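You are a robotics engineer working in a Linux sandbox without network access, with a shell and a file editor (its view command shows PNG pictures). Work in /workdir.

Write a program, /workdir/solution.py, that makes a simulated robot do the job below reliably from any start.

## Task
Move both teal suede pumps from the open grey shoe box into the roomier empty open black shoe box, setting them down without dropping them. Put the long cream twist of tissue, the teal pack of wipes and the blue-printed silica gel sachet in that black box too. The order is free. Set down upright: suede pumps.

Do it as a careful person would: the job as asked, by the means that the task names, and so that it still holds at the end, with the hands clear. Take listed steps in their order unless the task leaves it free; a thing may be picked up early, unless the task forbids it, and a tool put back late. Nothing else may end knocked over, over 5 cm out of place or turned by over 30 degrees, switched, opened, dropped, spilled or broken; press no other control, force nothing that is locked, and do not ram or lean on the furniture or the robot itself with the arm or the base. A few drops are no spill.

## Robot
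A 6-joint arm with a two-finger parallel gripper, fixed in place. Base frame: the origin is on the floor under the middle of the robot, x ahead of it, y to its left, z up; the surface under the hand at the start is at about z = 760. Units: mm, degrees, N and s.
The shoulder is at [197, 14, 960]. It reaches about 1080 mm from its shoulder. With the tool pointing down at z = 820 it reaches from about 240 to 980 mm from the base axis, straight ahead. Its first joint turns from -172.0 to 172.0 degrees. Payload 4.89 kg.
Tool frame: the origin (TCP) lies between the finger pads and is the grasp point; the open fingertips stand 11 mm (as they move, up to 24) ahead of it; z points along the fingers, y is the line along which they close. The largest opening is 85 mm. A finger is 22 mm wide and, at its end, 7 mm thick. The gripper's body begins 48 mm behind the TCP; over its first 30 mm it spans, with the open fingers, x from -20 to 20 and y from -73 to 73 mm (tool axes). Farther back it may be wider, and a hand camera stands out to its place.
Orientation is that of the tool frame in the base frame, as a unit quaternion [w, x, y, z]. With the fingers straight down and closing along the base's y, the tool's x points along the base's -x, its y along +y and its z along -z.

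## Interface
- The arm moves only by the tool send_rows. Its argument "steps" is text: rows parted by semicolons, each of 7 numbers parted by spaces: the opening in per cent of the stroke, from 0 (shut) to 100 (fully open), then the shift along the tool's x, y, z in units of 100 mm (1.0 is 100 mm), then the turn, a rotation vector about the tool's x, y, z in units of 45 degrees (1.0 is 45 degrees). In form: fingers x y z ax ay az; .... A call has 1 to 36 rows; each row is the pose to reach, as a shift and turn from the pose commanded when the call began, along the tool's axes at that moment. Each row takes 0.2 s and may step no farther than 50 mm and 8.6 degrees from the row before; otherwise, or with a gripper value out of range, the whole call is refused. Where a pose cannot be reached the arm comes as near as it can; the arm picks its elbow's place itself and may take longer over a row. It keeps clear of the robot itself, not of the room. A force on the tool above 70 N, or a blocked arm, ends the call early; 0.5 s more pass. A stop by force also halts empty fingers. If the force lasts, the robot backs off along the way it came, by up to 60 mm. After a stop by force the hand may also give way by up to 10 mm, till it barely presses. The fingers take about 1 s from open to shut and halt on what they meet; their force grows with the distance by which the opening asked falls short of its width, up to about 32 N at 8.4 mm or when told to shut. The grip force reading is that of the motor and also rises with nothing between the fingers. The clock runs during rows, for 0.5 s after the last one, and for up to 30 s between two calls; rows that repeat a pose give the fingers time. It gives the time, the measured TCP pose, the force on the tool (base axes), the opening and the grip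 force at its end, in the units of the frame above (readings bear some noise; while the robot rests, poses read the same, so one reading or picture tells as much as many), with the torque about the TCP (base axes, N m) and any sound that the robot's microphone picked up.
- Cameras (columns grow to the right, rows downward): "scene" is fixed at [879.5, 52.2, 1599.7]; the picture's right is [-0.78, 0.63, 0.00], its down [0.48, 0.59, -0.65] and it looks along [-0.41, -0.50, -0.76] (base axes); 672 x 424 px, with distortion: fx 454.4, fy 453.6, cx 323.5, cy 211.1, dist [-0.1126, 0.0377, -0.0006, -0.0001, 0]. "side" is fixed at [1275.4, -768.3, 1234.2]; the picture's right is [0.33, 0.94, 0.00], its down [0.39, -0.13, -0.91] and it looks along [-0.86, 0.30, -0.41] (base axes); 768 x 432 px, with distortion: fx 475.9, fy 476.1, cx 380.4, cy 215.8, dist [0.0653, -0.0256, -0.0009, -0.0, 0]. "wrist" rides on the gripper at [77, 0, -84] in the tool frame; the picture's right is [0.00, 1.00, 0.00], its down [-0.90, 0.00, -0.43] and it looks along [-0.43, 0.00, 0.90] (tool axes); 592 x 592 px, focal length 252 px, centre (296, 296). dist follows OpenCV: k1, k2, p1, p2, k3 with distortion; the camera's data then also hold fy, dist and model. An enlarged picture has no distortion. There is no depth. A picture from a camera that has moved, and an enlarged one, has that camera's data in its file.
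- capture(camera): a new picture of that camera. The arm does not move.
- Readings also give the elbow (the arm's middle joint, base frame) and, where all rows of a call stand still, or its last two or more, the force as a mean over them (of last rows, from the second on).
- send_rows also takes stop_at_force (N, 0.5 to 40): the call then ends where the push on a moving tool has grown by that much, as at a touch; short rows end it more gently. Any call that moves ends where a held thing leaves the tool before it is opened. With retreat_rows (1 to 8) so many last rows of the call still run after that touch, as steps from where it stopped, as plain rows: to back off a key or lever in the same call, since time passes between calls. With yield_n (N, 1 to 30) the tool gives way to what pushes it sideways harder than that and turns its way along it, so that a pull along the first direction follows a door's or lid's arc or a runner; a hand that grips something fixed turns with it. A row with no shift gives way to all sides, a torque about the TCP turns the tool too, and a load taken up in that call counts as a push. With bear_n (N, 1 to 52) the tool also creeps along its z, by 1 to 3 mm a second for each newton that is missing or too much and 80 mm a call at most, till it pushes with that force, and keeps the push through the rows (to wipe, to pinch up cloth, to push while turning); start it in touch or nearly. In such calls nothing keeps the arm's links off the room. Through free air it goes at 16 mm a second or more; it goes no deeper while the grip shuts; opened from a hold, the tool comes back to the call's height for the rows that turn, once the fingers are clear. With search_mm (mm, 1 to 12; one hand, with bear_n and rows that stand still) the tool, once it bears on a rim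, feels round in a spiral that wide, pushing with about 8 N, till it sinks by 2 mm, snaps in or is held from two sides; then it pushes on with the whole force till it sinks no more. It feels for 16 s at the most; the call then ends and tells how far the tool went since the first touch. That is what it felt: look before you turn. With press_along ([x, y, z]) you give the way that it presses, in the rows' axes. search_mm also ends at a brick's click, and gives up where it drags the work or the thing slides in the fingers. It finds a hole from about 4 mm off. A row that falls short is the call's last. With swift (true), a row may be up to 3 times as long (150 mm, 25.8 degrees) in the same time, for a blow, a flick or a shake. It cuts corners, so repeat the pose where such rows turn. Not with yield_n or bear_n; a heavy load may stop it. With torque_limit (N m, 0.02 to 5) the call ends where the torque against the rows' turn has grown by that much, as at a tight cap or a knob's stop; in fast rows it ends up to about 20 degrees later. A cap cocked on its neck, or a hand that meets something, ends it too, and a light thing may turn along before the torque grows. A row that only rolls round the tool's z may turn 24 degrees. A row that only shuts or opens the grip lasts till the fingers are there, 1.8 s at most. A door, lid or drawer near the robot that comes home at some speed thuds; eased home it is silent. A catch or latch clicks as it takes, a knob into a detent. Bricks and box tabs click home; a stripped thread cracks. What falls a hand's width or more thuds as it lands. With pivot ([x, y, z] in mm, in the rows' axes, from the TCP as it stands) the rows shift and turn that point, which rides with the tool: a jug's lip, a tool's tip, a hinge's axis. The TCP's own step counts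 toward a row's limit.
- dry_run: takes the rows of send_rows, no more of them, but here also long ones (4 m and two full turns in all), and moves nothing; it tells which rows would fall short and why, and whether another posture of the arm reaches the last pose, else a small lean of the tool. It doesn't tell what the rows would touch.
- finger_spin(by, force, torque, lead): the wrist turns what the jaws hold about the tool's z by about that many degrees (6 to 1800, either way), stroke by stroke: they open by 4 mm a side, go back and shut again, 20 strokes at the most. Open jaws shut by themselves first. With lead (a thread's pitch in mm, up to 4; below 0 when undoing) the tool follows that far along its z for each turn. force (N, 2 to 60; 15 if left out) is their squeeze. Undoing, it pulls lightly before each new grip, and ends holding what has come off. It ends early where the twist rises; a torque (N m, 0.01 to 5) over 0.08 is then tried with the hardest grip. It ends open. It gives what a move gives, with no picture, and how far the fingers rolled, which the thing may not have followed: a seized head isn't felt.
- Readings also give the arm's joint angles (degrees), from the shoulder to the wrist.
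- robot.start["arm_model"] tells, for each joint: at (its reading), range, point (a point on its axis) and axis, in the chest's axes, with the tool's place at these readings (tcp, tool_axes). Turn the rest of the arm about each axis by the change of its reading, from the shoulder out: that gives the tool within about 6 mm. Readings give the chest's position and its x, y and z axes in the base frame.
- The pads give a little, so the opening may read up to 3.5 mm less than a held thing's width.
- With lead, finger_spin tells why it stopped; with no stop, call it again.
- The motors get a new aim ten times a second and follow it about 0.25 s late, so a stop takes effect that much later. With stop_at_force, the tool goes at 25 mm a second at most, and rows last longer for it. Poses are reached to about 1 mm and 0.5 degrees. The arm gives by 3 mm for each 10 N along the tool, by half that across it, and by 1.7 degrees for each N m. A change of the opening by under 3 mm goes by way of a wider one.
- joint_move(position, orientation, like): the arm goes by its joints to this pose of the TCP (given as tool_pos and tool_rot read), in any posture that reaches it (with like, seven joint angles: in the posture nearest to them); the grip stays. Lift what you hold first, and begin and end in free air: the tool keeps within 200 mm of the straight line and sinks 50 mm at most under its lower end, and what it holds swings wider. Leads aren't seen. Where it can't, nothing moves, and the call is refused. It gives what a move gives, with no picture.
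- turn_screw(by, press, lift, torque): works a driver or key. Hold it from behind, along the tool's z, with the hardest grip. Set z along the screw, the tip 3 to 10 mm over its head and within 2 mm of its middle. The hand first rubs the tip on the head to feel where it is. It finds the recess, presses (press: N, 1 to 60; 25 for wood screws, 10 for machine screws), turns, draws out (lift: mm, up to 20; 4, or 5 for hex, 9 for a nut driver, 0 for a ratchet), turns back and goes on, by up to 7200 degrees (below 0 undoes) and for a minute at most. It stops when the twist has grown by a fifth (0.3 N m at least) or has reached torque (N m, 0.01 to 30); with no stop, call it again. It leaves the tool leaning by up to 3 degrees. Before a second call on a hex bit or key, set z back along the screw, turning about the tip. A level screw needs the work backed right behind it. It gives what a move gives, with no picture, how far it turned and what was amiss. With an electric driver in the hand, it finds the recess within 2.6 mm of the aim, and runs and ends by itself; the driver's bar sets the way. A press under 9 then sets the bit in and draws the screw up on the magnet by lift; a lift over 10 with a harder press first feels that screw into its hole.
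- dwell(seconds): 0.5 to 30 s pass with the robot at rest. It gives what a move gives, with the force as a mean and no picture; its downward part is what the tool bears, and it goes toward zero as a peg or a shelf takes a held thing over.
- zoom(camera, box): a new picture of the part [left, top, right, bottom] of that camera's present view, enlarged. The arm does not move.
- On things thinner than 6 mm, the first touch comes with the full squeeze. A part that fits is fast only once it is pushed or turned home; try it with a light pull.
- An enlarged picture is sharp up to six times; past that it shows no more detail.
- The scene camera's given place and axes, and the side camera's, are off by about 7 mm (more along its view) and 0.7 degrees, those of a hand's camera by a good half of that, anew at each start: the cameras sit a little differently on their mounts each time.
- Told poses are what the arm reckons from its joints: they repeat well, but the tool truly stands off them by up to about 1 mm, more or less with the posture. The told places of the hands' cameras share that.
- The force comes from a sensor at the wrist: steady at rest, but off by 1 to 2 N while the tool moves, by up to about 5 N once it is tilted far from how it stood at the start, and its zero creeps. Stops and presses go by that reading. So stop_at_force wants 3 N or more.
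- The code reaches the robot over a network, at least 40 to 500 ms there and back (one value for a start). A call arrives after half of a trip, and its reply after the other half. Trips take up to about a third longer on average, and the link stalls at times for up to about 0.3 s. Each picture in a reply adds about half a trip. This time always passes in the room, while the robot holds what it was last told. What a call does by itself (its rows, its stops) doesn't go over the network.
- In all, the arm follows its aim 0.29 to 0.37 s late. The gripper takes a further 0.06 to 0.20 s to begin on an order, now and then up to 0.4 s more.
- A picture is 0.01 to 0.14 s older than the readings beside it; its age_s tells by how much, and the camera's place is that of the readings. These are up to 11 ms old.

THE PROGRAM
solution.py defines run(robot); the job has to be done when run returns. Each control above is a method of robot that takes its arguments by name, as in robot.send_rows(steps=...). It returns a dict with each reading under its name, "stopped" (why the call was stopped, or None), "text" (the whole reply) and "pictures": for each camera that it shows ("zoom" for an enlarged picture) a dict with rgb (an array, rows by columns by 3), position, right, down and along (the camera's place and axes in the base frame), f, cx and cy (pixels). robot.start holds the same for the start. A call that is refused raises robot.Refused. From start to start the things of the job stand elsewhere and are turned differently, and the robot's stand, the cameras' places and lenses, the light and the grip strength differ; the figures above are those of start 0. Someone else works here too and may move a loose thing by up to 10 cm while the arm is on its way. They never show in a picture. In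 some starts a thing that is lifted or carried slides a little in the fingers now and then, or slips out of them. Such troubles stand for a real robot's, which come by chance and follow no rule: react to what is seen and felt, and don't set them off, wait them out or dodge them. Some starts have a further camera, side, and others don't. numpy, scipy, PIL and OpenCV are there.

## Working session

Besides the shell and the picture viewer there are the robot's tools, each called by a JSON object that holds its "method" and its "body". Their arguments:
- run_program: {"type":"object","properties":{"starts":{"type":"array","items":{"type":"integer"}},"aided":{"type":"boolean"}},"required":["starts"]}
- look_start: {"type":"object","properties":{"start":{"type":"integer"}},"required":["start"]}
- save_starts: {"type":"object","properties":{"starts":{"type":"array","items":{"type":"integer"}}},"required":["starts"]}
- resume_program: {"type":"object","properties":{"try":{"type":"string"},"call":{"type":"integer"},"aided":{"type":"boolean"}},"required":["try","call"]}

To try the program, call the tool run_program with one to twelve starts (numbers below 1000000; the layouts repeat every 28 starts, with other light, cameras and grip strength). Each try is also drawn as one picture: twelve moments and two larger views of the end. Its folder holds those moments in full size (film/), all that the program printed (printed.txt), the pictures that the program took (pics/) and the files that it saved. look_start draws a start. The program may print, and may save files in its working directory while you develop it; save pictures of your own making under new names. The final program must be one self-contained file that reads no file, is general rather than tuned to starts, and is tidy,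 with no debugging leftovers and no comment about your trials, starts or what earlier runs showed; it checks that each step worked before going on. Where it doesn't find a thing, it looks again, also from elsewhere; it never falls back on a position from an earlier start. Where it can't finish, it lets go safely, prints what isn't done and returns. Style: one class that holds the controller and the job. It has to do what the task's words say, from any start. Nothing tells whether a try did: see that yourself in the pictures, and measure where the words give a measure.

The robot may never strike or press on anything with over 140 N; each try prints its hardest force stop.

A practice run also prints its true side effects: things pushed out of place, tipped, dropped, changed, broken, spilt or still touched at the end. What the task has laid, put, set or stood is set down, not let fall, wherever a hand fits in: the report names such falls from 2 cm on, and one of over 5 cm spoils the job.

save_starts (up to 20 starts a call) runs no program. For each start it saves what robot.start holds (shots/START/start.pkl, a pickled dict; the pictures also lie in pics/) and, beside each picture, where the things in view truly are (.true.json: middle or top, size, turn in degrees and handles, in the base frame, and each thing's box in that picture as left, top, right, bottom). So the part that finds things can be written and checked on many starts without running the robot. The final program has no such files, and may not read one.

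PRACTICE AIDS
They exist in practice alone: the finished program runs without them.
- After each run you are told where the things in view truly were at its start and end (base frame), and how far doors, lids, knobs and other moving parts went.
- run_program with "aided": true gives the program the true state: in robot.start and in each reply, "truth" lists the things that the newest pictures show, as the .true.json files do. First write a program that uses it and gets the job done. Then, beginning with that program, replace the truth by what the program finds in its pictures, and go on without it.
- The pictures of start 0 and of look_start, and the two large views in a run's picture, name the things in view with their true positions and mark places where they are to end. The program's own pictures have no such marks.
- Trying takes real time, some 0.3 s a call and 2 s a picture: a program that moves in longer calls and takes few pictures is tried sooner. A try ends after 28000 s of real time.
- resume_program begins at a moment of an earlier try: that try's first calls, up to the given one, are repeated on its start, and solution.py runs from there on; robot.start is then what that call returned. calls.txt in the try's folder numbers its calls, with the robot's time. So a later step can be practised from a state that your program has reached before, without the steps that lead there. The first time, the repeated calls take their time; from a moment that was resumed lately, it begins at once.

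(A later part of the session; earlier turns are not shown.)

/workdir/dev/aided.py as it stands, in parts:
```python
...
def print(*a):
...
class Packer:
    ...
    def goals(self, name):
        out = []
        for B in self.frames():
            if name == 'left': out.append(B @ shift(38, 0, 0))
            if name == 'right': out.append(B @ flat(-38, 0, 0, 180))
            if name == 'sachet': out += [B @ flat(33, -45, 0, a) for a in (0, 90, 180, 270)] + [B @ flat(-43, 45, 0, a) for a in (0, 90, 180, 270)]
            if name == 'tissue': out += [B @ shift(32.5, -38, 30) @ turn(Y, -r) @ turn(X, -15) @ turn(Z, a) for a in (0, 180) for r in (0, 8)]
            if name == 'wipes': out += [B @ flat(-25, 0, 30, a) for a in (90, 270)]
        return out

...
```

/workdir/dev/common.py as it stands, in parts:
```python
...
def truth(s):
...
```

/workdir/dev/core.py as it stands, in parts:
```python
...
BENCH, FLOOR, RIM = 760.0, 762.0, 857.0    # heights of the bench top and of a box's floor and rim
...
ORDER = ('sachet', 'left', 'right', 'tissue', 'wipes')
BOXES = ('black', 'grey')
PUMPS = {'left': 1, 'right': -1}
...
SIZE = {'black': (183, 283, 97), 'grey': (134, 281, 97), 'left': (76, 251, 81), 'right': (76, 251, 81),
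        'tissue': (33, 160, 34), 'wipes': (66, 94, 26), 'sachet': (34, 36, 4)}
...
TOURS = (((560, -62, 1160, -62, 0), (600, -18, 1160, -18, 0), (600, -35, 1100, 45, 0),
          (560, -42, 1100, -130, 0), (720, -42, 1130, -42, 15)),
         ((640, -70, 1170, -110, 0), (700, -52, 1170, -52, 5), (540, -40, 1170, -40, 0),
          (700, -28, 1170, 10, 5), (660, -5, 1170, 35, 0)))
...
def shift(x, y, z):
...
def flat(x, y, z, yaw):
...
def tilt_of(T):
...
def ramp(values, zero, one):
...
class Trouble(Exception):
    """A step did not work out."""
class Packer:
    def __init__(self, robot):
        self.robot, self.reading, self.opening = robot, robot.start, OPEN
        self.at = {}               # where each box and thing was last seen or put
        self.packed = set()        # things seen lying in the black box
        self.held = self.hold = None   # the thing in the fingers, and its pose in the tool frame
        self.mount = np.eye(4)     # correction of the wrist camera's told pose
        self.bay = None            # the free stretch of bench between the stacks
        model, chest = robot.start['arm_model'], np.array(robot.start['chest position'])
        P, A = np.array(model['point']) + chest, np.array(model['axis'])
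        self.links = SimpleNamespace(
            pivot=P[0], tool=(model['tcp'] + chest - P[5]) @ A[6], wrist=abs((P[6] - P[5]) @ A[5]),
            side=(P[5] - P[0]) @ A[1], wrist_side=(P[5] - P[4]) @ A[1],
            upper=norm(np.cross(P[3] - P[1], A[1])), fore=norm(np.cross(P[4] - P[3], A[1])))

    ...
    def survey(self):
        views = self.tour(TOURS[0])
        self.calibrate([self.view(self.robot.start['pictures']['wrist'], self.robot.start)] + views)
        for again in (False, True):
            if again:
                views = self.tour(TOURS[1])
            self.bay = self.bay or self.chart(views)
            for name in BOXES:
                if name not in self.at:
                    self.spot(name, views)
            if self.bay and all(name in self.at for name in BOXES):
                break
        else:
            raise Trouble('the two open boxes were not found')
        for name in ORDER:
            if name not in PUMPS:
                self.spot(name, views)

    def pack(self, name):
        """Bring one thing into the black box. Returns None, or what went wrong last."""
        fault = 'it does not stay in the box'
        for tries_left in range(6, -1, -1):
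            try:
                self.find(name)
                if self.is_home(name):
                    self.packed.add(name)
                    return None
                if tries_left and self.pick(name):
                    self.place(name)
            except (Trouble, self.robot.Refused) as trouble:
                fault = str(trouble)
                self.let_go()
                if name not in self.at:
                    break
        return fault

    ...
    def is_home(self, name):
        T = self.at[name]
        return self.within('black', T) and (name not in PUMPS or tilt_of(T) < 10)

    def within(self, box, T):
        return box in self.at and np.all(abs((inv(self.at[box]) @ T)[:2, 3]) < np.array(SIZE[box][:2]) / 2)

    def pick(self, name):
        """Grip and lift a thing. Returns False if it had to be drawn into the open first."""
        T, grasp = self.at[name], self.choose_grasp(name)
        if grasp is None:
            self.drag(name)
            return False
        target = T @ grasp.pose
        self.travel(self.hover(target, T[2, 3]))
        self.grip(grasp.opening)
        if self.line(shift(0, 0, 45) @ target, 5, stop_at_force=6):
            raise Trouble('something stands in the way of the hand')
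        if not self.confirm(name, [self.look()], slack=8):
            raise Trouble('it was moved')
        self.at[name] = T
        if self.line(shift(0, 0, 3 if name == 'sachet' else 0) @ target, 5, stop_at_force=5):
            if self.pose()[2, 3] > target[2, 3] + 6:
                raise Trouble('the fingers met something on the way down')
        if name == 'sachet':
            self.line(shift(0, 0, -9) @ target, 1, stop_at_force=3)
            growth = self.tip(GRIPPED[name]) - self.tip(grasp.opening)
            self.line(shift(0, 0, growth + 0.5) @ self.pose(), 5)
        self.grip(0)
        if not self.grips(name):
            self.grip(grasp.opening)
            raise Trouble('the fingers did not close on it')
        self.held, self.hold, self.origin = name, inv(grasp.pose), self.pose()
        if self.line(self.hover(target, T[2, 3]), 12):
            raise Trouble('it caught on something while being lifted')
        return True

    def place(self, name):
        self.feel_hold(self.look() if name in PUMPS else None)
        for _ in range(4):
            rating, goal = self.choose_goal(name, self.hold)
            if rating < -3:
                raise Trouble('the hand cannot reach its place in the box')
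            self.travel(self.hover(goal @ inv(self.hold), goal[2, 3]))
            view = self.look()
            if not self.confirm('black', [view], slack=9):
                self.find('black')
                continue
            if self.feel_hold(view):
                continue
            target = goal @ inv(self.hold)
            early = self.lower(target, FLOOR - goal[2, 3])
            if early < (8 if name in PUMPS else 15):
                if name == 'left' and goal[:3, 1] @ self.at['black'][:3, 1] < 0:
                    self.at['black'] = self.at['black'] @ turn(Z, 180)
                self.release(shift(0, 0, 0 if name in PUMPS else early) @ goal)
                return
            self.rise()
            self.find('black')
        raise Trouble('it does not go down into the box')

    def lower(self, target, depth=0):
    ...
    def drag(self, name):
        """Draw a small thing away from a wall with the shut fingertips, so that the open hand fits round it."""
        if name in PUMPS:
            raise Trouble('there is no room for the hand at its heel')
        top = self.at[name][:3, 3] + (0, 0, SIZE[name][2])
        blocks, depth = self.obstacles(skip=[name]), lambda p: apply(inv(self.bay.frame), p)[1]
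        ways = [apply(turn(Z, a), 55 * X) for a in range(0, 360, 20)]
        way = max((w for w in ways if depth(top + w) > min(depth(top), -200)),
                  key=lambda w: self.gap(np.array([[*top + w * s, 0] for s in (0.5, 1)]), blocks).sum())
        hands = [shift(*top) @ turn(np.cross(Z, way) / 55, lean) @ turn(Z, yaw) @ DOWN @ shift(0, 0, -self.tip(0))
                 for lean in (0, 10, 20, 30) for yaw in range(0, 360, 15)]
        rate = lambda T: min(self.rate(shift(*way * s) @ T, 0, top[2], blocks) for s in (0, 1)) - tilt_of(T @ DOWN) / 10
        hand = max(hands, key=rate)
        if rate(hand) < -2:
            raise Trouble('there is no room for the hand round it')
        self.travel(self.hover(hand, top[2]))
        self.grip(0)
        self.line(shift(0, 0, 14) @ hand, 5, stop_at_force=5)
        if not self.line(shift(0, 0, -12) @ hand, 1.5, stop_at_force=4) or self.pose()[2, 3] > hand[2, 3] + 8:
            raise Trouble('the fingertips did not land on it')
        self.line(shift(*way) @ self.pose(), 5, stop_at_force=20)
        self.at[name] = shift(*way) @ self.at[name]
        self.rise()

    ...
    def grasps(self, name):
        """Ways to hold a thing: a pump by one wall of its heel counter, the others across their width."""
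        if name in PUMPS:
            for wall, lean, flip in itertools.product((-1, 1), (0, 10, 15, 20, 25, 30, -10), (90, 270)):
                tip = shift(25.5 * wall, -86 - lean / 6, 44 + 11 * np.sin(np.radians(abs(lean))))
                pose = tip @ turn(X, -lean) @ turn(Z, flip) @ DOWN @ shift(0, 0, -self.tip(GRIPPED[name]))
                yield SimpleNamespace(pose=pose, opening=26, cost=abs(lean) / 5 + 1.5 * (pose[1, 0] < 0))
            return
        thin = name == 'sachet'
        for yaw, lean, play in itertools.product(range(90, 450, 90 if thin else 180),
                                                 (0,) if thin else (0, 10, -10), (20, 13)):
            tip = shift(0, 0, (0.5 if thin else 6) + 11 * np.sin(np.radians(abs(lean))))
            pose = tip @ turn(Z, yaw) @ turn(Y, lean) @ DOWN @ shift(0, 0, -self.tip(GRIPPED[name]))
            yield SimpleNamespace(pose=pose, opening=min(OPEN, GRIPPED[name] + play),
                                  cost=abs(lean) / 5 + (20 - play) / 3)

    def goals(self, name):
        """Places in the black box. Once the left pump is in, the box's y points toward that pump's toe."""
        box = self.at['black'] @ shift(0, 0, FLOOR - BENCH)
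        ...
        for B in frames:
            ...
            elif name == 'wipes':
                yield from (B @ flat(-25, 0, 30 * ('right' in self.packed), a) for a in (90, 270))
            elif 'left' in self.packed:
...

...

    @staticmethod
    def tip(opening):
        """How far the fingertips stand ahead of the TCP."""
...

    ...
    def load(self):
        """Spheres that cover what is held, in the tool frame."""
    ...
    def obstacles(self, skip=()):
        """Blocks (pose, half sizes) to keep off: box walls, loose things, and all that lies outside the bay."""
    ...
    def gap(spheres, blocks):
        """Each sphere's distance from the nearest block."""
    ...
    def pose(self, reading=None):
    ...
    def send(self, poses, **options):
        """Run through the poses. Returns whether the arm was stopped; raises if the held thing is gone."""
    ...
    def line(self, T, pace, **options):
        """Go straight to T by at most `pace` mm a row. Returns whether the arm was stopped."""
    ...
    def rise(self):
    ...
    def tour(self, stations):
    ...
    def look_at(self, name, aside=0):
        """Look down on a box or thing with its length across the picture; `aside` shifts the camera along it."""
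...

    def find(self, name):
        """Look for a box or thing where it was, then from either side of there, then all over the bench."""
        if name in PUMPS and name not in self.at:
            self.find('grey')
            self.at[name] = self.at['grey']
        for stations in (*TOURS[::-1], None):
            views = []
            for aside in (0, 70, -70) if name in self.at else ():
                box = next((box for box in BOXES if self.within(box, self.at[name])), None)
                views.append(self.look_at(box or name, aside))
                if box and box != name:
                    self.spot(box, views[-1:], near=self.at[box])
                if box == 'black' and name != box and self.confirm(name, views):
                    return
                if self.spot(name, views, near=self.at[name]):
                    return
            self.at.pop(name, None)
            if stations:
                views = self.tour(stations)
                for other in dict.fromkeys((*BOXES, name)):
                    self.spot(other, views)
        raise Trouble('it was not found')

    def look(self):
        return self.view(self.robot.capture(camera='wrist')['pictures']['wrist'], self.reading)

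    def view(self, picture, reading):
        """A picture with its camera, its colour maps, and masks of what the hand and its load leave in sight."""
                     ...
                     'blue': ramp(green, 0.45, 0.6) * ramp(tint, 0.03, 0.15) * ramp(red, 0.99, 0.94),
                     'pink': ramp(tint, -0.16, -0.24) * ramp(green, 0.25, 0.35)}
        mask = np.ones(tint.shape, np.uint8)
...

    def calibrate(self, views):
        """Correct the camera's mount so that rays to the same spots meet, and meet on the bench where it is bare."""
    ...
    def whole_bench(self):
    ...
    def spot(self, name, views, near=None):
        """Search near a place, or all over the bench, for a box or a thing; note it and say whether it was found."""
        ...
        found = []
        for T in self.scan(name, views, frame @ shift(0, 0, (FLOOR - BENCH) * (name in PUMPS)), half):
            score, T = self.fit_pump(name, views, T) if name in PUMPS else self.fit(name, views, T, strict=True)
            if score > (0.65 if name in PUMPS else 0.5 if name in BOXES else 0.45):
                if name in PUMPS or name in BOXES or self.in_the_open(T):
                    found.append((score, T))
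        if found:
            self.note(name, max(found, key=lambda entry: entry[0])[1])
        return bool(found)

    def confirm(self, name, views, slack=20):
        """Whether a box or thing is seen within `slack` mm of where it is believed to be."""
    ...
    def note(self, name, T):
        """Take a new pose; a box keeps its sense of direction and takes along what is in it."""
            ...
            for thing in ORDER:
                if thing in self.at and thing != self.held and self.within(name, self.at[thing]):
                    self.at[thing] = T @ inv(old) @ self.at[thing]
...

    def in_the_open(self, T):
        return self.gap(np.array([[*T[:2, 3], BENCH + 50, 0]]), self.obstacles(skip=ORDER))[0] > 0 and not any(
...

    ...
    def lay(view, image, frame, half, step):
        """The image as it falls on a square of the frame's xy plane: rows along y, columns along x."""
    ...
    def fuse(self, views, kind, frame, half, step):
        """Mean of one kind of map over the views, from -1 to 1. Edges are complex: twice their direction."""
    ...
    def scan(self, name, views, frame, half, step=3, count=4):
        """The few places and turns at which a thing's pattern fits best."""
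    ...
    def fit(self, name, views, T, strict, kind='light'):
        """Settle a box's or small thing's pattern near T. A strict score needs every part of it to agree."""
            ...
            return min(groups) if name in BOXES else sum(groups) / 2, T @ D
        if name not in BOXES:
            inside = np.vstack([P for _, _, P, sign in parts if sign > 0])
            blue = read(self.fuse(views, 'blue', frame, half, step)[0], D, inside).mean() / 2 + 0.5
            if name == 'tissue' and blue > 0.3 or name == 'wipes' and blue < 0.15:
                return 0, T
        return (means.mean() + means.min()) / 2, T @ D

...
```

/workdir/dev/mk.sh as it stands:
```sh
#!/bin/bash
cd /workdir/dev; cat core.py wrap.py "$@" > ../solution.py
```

```bash
cd /workdir; python dev/tile.py dev/t.png 3 620 shots/4/pics/000_scene.png shots/24/pics/000_scene.png shots/5/pics/000_scene.png shots/4/pics/000_wrist.png shots/24/pics/000_wrist.png shots/5/pics/000_wrist.png; cat dev/plantest.py; cd dev; python -c "
from common import *
for s in (4,24,5):
    t=truth(s)
    for k,v in t.items(): print(s,k,v.get('centre'),v.get('size'),v.get('yaw'))
"
```

```text
from common import *
import aided as A, types
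for s in range(28):
    d=start(s); th=truth(s)
    d['truth']=[t for t in th.values()]
    o=np.array(th['left suede pump']['centre'][:2])-(572,-668)
    d['truth'].append(dict(name='shoe box',centre=[556+o[0],-694+o[1],809],size=[134,281,97],yaw=-131,foot_top_z=[760,857]))
    p=A.Packer(types.SimpleNamespace(start=d)); p.origin=o; p.toe=None
    import io,contextlib
    out=[]
    for n in ('sachet','left','right','tissue','wipes'):
        f=io.StringIO()
        with contextlib.redirect_stdout(f):
            try:
                G,wide,w=p.plan(n); sc,g=p.best_goal(n,G,w)
                if n=='left': p.toe=g[:3,1]
            except Exception as e: print('XX')
        out.append(' '.join(f.getvalue().replace('[',' ').replace(']',' ').split()[1:]))
        if n in('tissue','wipes'): del p.known[n]
    print(s,' | '.join(out))
4 left suede pump [572.0, -668.0, 803.0] [72.0, 251.0, 81.0] 52.0
4 black shoe box None [174.0, 274.0] -136.0
4 right suede pump [542.0, -718.0, 803.0] [72.0, 251.0, 81.0] -128.0
4 tissue twist [263.0, -496.0, 777.0] [160.0, 33.0, 34.0] -128.0
4 leather pump box [731.0, -378.0, 809.0] [183.0, 283.0, 97.0] -136.0
4 sealed wipes pack [603.0, -234.0, 773.0] [94.0, 66.0, 26.0] 41.0
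4 silica gel sachet [627.0, -93.0, 762.0] [34.0, 36.0, 4.0] -111.0
24 left suede pump [537.0, -703.0, 803.0] [72.0, 251.0, 81.0] 52.0
24 black shoe box None [174.0, 274.0] -137.0
24 right suede pump [506.0, -753.0, 803.0] [72.0, 251.0, 81.0] -128.0
24 tissue twist [289.0, -416.0, 777.0] [160.0, 33.0, 34.0] 46.0
24 leather pump box [742.0, -460.0, 809.0] [183.0, 283.0, 97.0] -137.0
24 sealed wipes pack [412.0, -554.0, 773.0] [94.0, 66.0, 26.0] -133.0
24 silica gel sachet [560.0, -252.0, 762.0] [34.0, 36.0, 4.0] -165.0
5 left suede pump [607.0, -633.0, 803.0] [72.0, 251.0, 81.0] 52.0
5 black shoe box None [174.0, 274.0] -137.0
5 right suede pump [577.0, -682.0, 803.0] [72.0, 251.0, 81.0] -128.0
5 tissue twist [475.0, -258.0, 777.0] [160.0, 33.0, 34.0] -142.0
5 leather pump box [813.0, -389.0, 809.0] [183.0, 283.0, 97.0] -137.0
5 sealed wipes pack [592.0, -93.0, 773.0] [94.0, 66.0, 26.0] 128.0
5 silica gel sachet [631.0, -297.0, 762.0] [34.0, 36.0, 4.0] -85.0
```

View /workdir/dev/t.png

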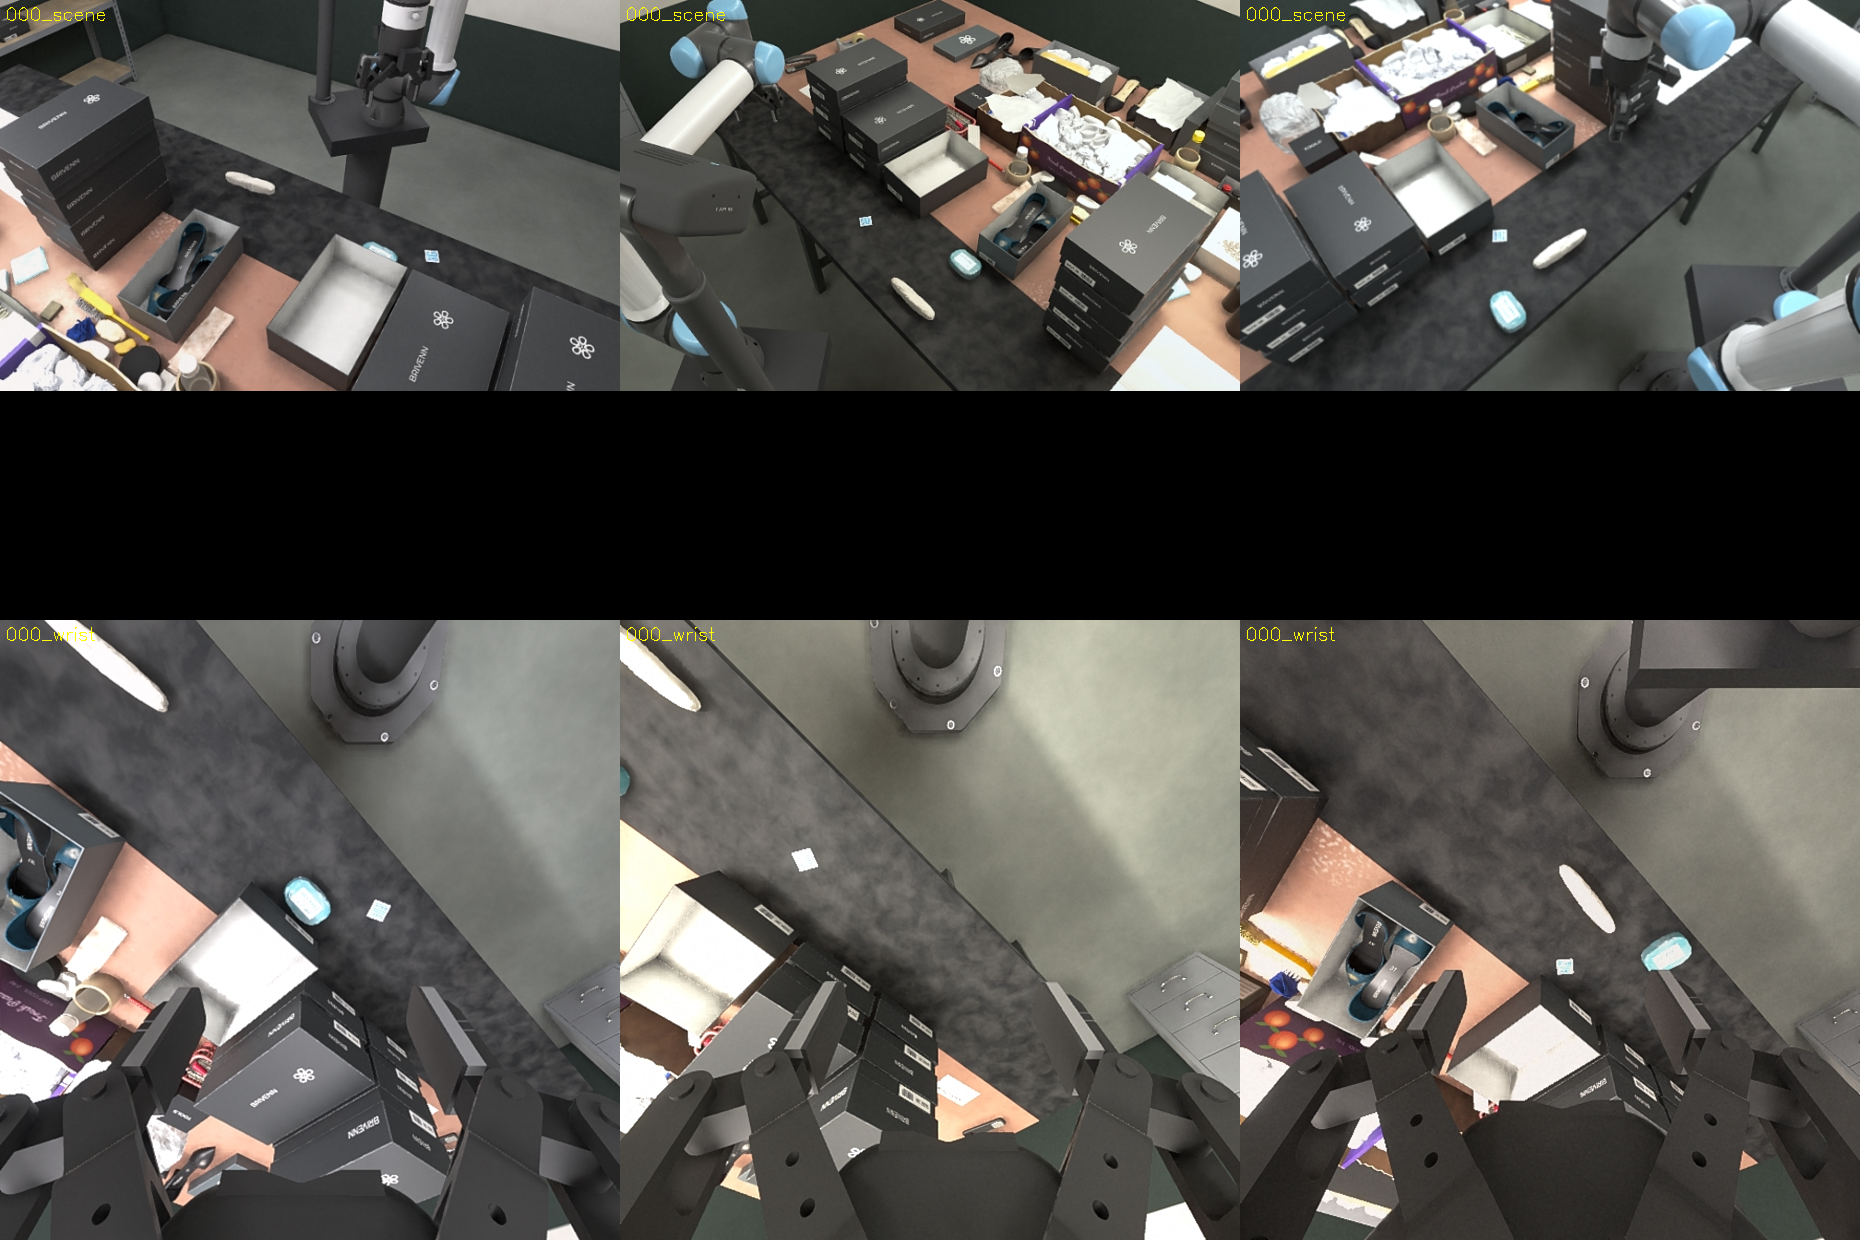

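```bash
cd /workdir/runs; grep -n "place wipes" -A48 011_start28/dbg.txt | cut -c1-150 | head -70; grep -n "pick wipes" -A8 011_start28/dbg.txt | cut -c1-150 | head -12; ls 011_start28/pics | grep png | tr '\n' ' '
```

```text
388:  place wipes 
389-    feel_hold None  => False
390-    . 365.1 <759 -442 926 y-137 t0> -> <760 -441 925 y-137 t0> F [0.3, -0.5, -0.8] w 65.4  
391-    LOOK 38
392-    fit black [1] <777 -425 760 y43 t0> False light  => (0.64 <777 -425 760 y43 t0>)
393-    confirm black [1] slack=9 => True
394-    feel_hold ns  => False
395-    . 371.4 <759 -442 802 y-137 t0> -> <759 -442 812 y-137 t0> F [0.2, -0.4, -0.5] w 65.4 stopped in row 25: the force on the tool changed by as m
396-    lower <759 -442 786 y-137 t0> 0.00  => 26.33
397-    . 374.2 <759 -441 926 y-137 t0> -> <759 -441 926 y-137 t0> F [0.3, 0.4, -0.2] w 65.4  
398-    find black 
399-      . 381.8 <721 -477 1046 y43 t0> -> <721 -476 1047 y43 t0> F [-0.4, -0.1, 0.1] w 65.4  
400-      LOOK 39
401-      fit black [1] <777 -425 760 y42 t0> strict=True => (0.65 <778 -425 760 y43 t0>)
402-      fit black [1] <818 -424 760 y44 t0> strict=True => (0.25 <808 -431 760 y44 t0>)
403-      fit black [1] <764 -468 760 y36 t0> strict=True => (0 <764 -468 760 y36 t0>)
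404-      fit black [1] <729 -496 760 y38 t0> strict=True => (0 <729 -496 760 y38 t0>)
405-      spot black [1] near=<777 -425 760 y43 t0> => True
406-    . 391.3 <760 -442 926 y-137 t0> -> <760 -442 926 y-138 t0> F [0.3, 0.5, -0.5] w 65.4  
407-    LOOK 40
408-    fit black [1] <778 -425 760 y43 t0> False light  => (0.68 <777 -424 760 y43 t0>)
409-    confirm black [1] slack=9 => True
410-    feel_hold ns  => False
411-    . 397.6 <760 -442 802 y-137 t0> -> <760 -442 811 y-137 t0> F [0.3, -0.2, -0.9] w 65.4 stopped in row 25: the force on the tool changed by as m
412-    lower <760 -442 786 y-137 t0> 0.00  => 25.63
413-    . 400.5 <760 -442 926 y-137 t0> -> <760 -441 926 y-137 t0> F [0.4, -0.6, -0.2] w 65.4  
414-    find black 
415-      . 408.1 <721 -477 1046 y43 t0> -> <722 -476 1046 y42 t0> F [0.5, 0.0, -0.8] w 65.4  
416-      LOOK 41
417-      fit black [1] <791 -413 760 y44 t0> strict=True => (0.56 <791 -413 760 y44 t0>)
418-      fit black [1] <773 -459 760 y30 t0> strict=True => (0.35 <773 -457 760 y31 t0>)
419-      fit black [1] <730 -488 760 y34 t0> strict=True => (0 <730 -488 760 y34 t0>)
420-      fit black [1] <750 -410 760 y39 t0> strict=True => (0.20 <754 -407 760 y39 t0>)
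421-      spot black [1] near=<778 -425 760 y43 t0> => True
422-    . 417.6 <773 -430 926 y-137 t0> -> <772 -430 925 y-136 t0> F [0.7, 0.0, 0.1] w 65.4  
423-    LOOK 42
424-    fit black [1] <791 -413 760 y44 t0> False light  => (0.64 <777 -425 760 y43 t0>)
425-    confirm black [1] slack=9 => False
426-    find black 
427-      . 425.6 <735 -466 1046 y43 t0> -> <735 -466 1046 y44 t0> F [0.4, 0.0, -0.1] w 65.4  
428-      LOOK 43
429-      fit black [1] <776 -423 760 y42 t0> strict=True => (0.63 <778 -424 760 y43 t0>)
430-      fit black [1] <809 -401 760 y53 t0> strict=True => (0.39 <794 -410 760 y43 t0>)
431-      fit black [1] <744 -452 760 y42 t0> strict=True => (0 <744 -452 760 y42 t0>)
432-      fit black [1] <743 -390 760 y38 t0> strict=True => (0.17 <742 -391 760 y38 t0>)
433-      spot black [1] near=<791 -413 760 y44 t0> => True
434-    . 434.9 <760 -441 926 y-137 t0> -> <760 -441 926 y-138 t0> F [0.2, -0.7, -0.3] w 65.4  
435-    LOOK 44
436-    fit black [1] <778 -424 760 y43 t0> False light  => (0.65 <777 -424 760 y43 t0>)
--
450:  place wipes  RAISED Trouble('it does not go down into the box')
451-  let_go  
452-    . 459.5 <436 -238 926 y-179 t0> -> <437 -237 927 y-180 t0> F [1.1, 0.2, 0.1] w 65.4  
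453-    . 465.6 <437 -237 800 y-180 t0> -> <438 -238 800 y-180 t0> F [0.2, -0.3, -0.4] w 65.4  
454-    . 467.9 <437 -237 769 y-180 t0> -> <438 -238 792 y-180 t0> F [-0.1, 0.5, -0.6] w 65.4 stopped in row 7: the force on the tool changed by as mu
455-    lower <437 -237 784 y-180 t0>  => 8.23
456-    . 469.3 <438 -238 792 y-180 t0> -> <438 -238 792 y-180 t0> F [0.3, 0.0, 0.4] w 75.6  
457-    . 472.4 <438 -238 917 y-180 t0> -> <438 -237 918 y-180 t0> F [0.0, -0.7, 0.1] w 75.6  
458-  find wipes 
459-    . 474.6 <515 -237 1046 y-180 t0> -> <516 -237 1046 y-180 t0> F [-0.3, 0.1, -0.4] w 85.1  
460-    LOOK 46
461-    fit wipes [1] <437 -240 760 y90 t0> strict=True => (0.88 <437 -239 760 y90 t0>)
462-    fit wipes [1] <313 -54 760 y0 t0> strict=True => (0 <313 -54 760 y0 t0>)
463-    fit wipes [1] <247 -384 760 y0 t0> strict=True => (0 <247 -384 760 y0 t0>)
464-    fit wipes [1] <247 -186 760 y0 t0> strict=True => (0 <247 -186 760 y0 t0>)
465-    spot wipes [1] near=<438 -238 768 y90 t0> => True
466-  pick wipes 
467-    choose_grasp wipes  => G<0 0 24 y90 t0> o85 c0.0
468-    . 477.5 <437 -239 926 y-180 t0> -> <436 -239 925 y-180 t0> F [-0.2, -0.2, 0.4] w 85.1  
469-    . 478.6 <436 -239 925 y-180 t0> -> <437 -239 926 y-180 t0> F [0.2, -0.1, 0.3] w 85.1  
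357:  pick wipes 
358-    choose_grasp wipes  => G<0 0 24 y90 t0> o85 c0.0
359-    . 332.1 <435 -239 926 y-180 t0> -> <436 -240 925 y-180 t0> F [-0.4, -0.5, -0.2] w 84.7  
360-    . 333.2 <436 -240 925 y-180 t0> -> <436 -240 925 y-180 t0> F [-0.2, -0.5, 0.2] w 84.7  
361-    . 338.1 <435 -239 829 y-180 t0> -> <435 -239 829 y-179 t0> F [-0.4, -0.4, 0.5] w 84.7  
362-    LOOK 35
363-    fit wipes [1] <435 -239 760 y90 t0> False light  => (0.83 <444 -238 760 y91 t0>)
364-    fit wipes [1] <435 -239 760 y90 t0> False blue  => (0.34 <443 -238 760 y92 t0>)
365-    confirm wipes [1] slack=8 => False
366:  pick wipes  RAISED Trouble('it was moved')
367-  let_go  
368-    . 341.1 <435 -239 913 y-179 t0> -> <435 -239 913 y-179 t0> F [-0.1, -0.1, 0.1] w 84.7  
000_scene.png 000_side.png 000_wrist.png 002_wrist.png 005_wrist.png 007_wrist.png 010_wrist.png 012_wrist.png 015_wrist.png 020_wrist.png 030_wrist.png 039_wrist.png 042_wrist.png 044_wrist.png 050_wrist.png 055_wrist.png 058_wrist.png 066_wrist.png 068_wrist.png 071_wrist.png 076_wrist.png 080_wrist.png 085_wrist.png 088_wrist.png 093_wrist.png 097_wrist.png 102_wrist.png 105_wrist.png 110_wrist.png 114_wrist.png 118_wrist.png 122_wrist.png 124_wrist.png 129_wrist.png 135_wrist.png 141_wrist.png 144_wrist.png 148_wrist.png 152_wrist.png 156_wrist.png 162_wrist.png 166_wrist.png 169_wrist.png 173_wrist.png 176_wrist.png 178_wrist.png 180_wrist.png 185_wrist.png 193_wrist.png 197_wrist.png 203_wrist.png 207_wrist.png 210_wrist.png 214_wrist.png 216_wrist.png 219_wrist.png 221_wrist.png 225_wrist.png 233_wrist.png 237_wrist.png 243_wrist.png 245_wrist.png 247_wrist.png 252_wrist.png 254_wrist.png 258_wrist.png 261_wrist.png 263_wrist.png 270_wrist.png 275_wrist.png 280_wrist.png 284_wrist.png 287_wrist.png 289_wrist.png 291_wrist.png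 295_wrist.png 297_wrist.png 300_wrist.png 304_wrist.png 311_wrist.png 316_wrist.png 321_wrist.png 323_wrist.png 325_wrist.png 330_wrist.png 332_wrist.png 334_wrist.png 336_wrist.png 341_wrist.png 348_wrist.png 350_wrist.png 
```

```bash
cd /workdir/dev && cp core.py core_v1.py && python - <<'E'
s=open('core.py').read()
def rep(a,b):
    global s
    assert s.count(a)==1,(s.count(a),a)
    s=s.replace(a,b)
rep("""        self.mount = np.eye(4) ""","""        self.doubted = None        # the last place at which a close look did not show the thing
        self.mount = np.eye(4) """)
rep("""        if not self.confirm(name, [self.look()], slack=8):
            raise Trouble('it was moved')
""","""        seen_twice = self.doubted is not None and norm((T - self.doubted)[:3, 3]) < 6
        if not seen_twice and not self.confirm(name, [self.look()], slack=11):
            self.doubted = T
            raise Trouble('it was moved')
""")
rep("""        for _ in range(4):
            rating, goal""","""        allowed = 8 if name in PUMPS else 15
        for _ in range(4):
            rating, goal""")
rep("""            if early < (8 if name in PUMPS else 15):""","""            if early < allowed:""")
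rep("""            self.rise()
            self.find('black')
        raise Trouble('it does not go down into the box')""","""            self.rise()
            self.find('black')
            allowed = 20 if name in PUMPS else 32    # the same touch twice means that it hangs lower in the fingers
        raise Trouble('it does not go down into the box')""")
rep("""B @ flat(-25, 0, 30 * ('right' in self.packed), a)""","""B @ flat(-25, 0, 30, a)""")
rep("""cost=abs(lean) / 5 + 1.5 * (pose[1, 0] < 0))""","""cost=abs(lean) / 5 + 6 * (pose[1, 0] < 0))""")
rep("""if depth(top + w) > min(depth(top), -200))""","""if depth(top + w) > min(depth(top), -240))""")
rep("""        self.line(shift(*way) @ self.pose(), 5, stop_at_force=20)
""","""        self.send([self.pose()] * 5, bear_n=6)
        self.line(shift(*way) @ self.pose(), 4, bear_n=6)
""")
rep("""            self.find('grey')
            self.at[name] = self.at['grey']""","""            self.at[name] = self.at['grey']""")
rep("""        for T in self.scan(name, views, frame @ shift(0, 0, (FLOOR - BENCH) * (name in PUMPS)), half):
""","""        guesses = self.scan(name, views, frame @ shift(0, 0, (FLOOR - BENCH) * (name in PUMPS)), half)
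        for T in guesses + [near] * (name in BOXES and near is not None):
""")
rep("""                if name in PUMPS or name in BOXES or self.in_the_open(T):
                    found.append((score, T))""","""                if name in BOXES or self.in_the_open(T) or name in PUMPS and any(self.within(b, T) for b in BOXES):
                    found.append((score, T))""")
rep("""        if name not in BOXES:
            inside = np.vstack([P for _, _, P, sign in parts if sign > 0])
            blue = read(self.fuse(views, 'blue', frame, half, step)[0], D, inside).mean() / 2 + 0.5
            if name == 'tissue' and blue > 0.3 or name == 'wipes' and blue < 0.15:
                return 0, T
""","""        inside = np.vstack([P * 0.8 if name in BOXES else P for _, _, P, sign in parts if sign > 0 or name in BOXES])
        share = read(self.fuse(views, 'lining' if name in BOXES else 'blue', frame, half, step)[0], D, inside).mean() / 2 + 0.5
        self.share = share
        if name == 'tissue' and share > 0.3 or name == 'wipes' and share < 0.15:
            return 0, T
""")
rep("""                     'pink': ramp(tint, -0.16, -0.24) * ramp(green, 0.25, 0.35)}""","""                     'pink': ramp(tint, -0.16, -0.24) * ramp(green, 0.25, 0.35),
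                     'lining': ramp(abs(tint), 0.14, 0.08) * ramp(green, 0.22, 0.34)}""")
open('core.py','w').write(s)
E
cat > lining.py <<'E'
import sys; from data import *
import core; from core import *
def reading(T,w): return dict(tool_pos=T[:3,3],tool_rot=np.roll(Rotation.from_matrix(T[:3,:3]).as_quat(),1),grip_width=w)
mounts={}
res={}
for run in RUNS[int(sys.argv[1])::int(sys.argv[2])]:
    L=load(run); raw=pickle.load(open(run+'/log.pkl','rb')); P=Packer(SimpleNamespace(start=raw[0][2]))
    V=[P.view(e['pic'],reading(e['T'],85)) for e in L[:6]]; P.calibrate(V); V=V[1:]; tr=L[5]['truth']
    sets=[('survey',n,V,None) for n in BOXES]+[('grey1','grey',[P.view(L[7]['pic'],reading(L[7]['T'],85))],1)]
    sets+=[(e['tag'],'black',[P.view(e['pic'],reading(e['T'],85))],1) for e in L[8:] if e['tag'] in('black0','black_right','end')]
    for tag,n,views,near in sets:
        p,yaw,_=tr[n]
        frame,half=P.whole_bench() if near is None else (shift(*p[:2],BENCH),290)
        for T in P.scan(n,views,frame,half):
            sc,T=P.fit(n,views,T,True)
            if sc>0.4: res.setdefault((tag,n,norm(T[:2,3]-p[:2])<10),[]).append((sc,P.share))
np.set_printoptions(precision=2)
for k,v in sorted(res.items()): v=np.array(v); print(k,len(v),'min',v.min(0),'max',v.max(0), 'shares of >0.5',v[v[:,0]>0.5,1] if not k[2] else '')
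E
nproc; time python lining.py 0 1
```

```text
2
('black0', 'black', np.False_) 7 min [0.42 0.13] max [0.53 1.  ] shares of >0.5 [0.22 1.  ]
('black0', 'black', np.True_) 9 min [0.64 0.99] max [0.78 1.  ] shares of >0.5 
('black_right', 'black', np.False_) 9 min [0.41 0.12] max [0.52 0.97] shares of >0.5 [0.12 0.97]
('black_right', 'black', np.True_) 10 min [0.49 0.86] max [0.74 0.96] shares of >0.5 
('end', 'black', np.False_) 13 min [0.41 0.14] max [0.6  0.85] shares of >0.5 [0.19 0.77 0.85 0.78 0.75]
('end', 'black', np.True_) 8 min [0.47 0.75] max [0.74 0.85] shares of >0.5 
('grey1', 'grey', np.True_) 20 min [0.68 0.72] max [0.78 0.83] shares of >0.5 
('survey', 'black', np.False_) 2 min [0.42 0.7 ] max [0.43 0.71] shares of >0.5 []
('survey', 'black', np.True_) 20 min [0.6  0.98] max [0.77 1.  ] shares of >0.5 
('survey', 'grey', np.False_) 3 min [0.47 1.  ] max [0.49 1.  ] shares of >0.5 []
('survey', 'grey', np.True_) 20 min [0.54 0.64] max [0.69 0.71] shares of >0.5 
real	5m43.956s
user	6m4.025s
sys	0m6.695s
```

```bash
cd /workdir/dev && python - <<'E'
s=open('core.py').read()
def rep(a,b):
    global s
    assert s.count(a)==1,(s.count(a),a)
    s=s.replace(a,b)
i=s.index("    def find(self, name):"); j=s.index("    def look(self):")
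s=s[:i]+'''    def find(self, name):
        """Look for a box or thing where it was; failing that, all over the bench. Returns whether it was found."""
        if name in PUMPS and name not in self.at:
            self.at[name] = self.at['grey']
        for stations in TOURS[::-1]:
            if name in self.at and self.seek(name):
                return True
            views = self.tour(stations)
            for other in dict.fromkeys((*BOXES, name)):
                self.spot(other, views)
        return name in self.at and self.seek(name)

    def seek(self, name):
        """Look at the last known place from above and, if need be, from either side of there."""
        box, views = self.box_at(self.at[name]), []
        for aside in (0, 70, -70):
            views.append(self.look_at(box or name, aside))
            if box and not self.spot(box, views, near=self.at[box]):
                continue
            if name == box or box == 'black' and self.confirm(name, views) or self.spot(name, views, near=self.at[name]):
                return True
        return False

'''+s[j:]
rep("""                self.find(name)
                if self.is_home""","""                if not self.find(name):
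                    return 'it was not found'
                if self.is_home""")
rep("""                if name not in self.at:
                    break
""","")
rep("""                self.find('black')
                continue""","""                if not self.find('black'):
                    raise Trouble('the black box was not found')
                continue""")
rep("""        return self.within('black', T) and (name not in PUMPS or tilt_of(T) < 10)

    def within(self, box, T):
        return box in self.at and np.all(abs((inv(self.at[box]) @ T)[:2, 3]) < np.array(SIZE[box][:2]) / 2)
""","""        return self.box_at(T) == 'black' and (name not in PUMPS or tilt_of(T) < 10)

    def box_at(self, T):
        return next((box for box in BOXES if box in self.at
                     and np.all(abs((inv(self.at[box]) @ T)[:2, 3]) < np.array(SIZE[box][:2]) / 2)), None)
""")
rep("""self.within(name, self.at[thing])""","""self.box_at(self.at[thing]) == name""")
i=s.index("    def in_the_open(self, T):"); j=s.index("    @staticmethod\n    def lay(")
s=s[:i]+'''    def plausible(self, name, T):
        """A box cannot stand in the other box, nor can a thing lie among the clutter or under a wall."""
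        box = self.box_at(T)
        if name in BOXES:
            return name == 'black' or box != 'black'
        return self.gap(np.array([[*T[:2, 3], BENCH + 50, 0]]), self.obstacles(skip=ORDER))[0] > 0 and (
            name in PUMPS or not box)

'''+s[j:]
rep("""            if score > (0.65 if name in PUMPS else 0.5 if name in BOXES else 0.45):
                if name in BOXES or self.in_the_open(T) or name in PUMPS and any(self.within(b, T) for b in BOXES):
                    found.append((score, T))
        if found:
            self.note(name, max(found, key=lambda entry: entry[0])[1])
        return bool(found)
""","""            if score > (0.65 if name in PUMPS else 0.47 if name in BOXES else 0.42) and self.plausible(name, T):
                found.append((score, T))
        if not found:
            return False
        T = max(found, key=lambda entry: entry[0])[1]
        if name in BOXES and near is not None and norm((T - near)[:2, 3]) > 10:
            return False    # a box that has moved is only believed after a whole round of looks
        self.note(name, T)
        return True
""")
rep("""        self.share = share
        if name == 'tissue' and share > 0.3 or name == 'wipes' and share < 0.15:""","""        if name in BOXES and share < 0.45 or name == 'tissue' and share > 0.3 or name == 'wipes' and share < 0.15:""")
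open('core.py','w').write(s)
E
grep -n "within\|in_the_open" core.py; ./mk.sh; python -c "import ast;ast.parse(open('/workdir/solution.py').read())"
```

```text
715:        """Whether a box or thing is seen within `slack` mm of where it is believed to be."""
```

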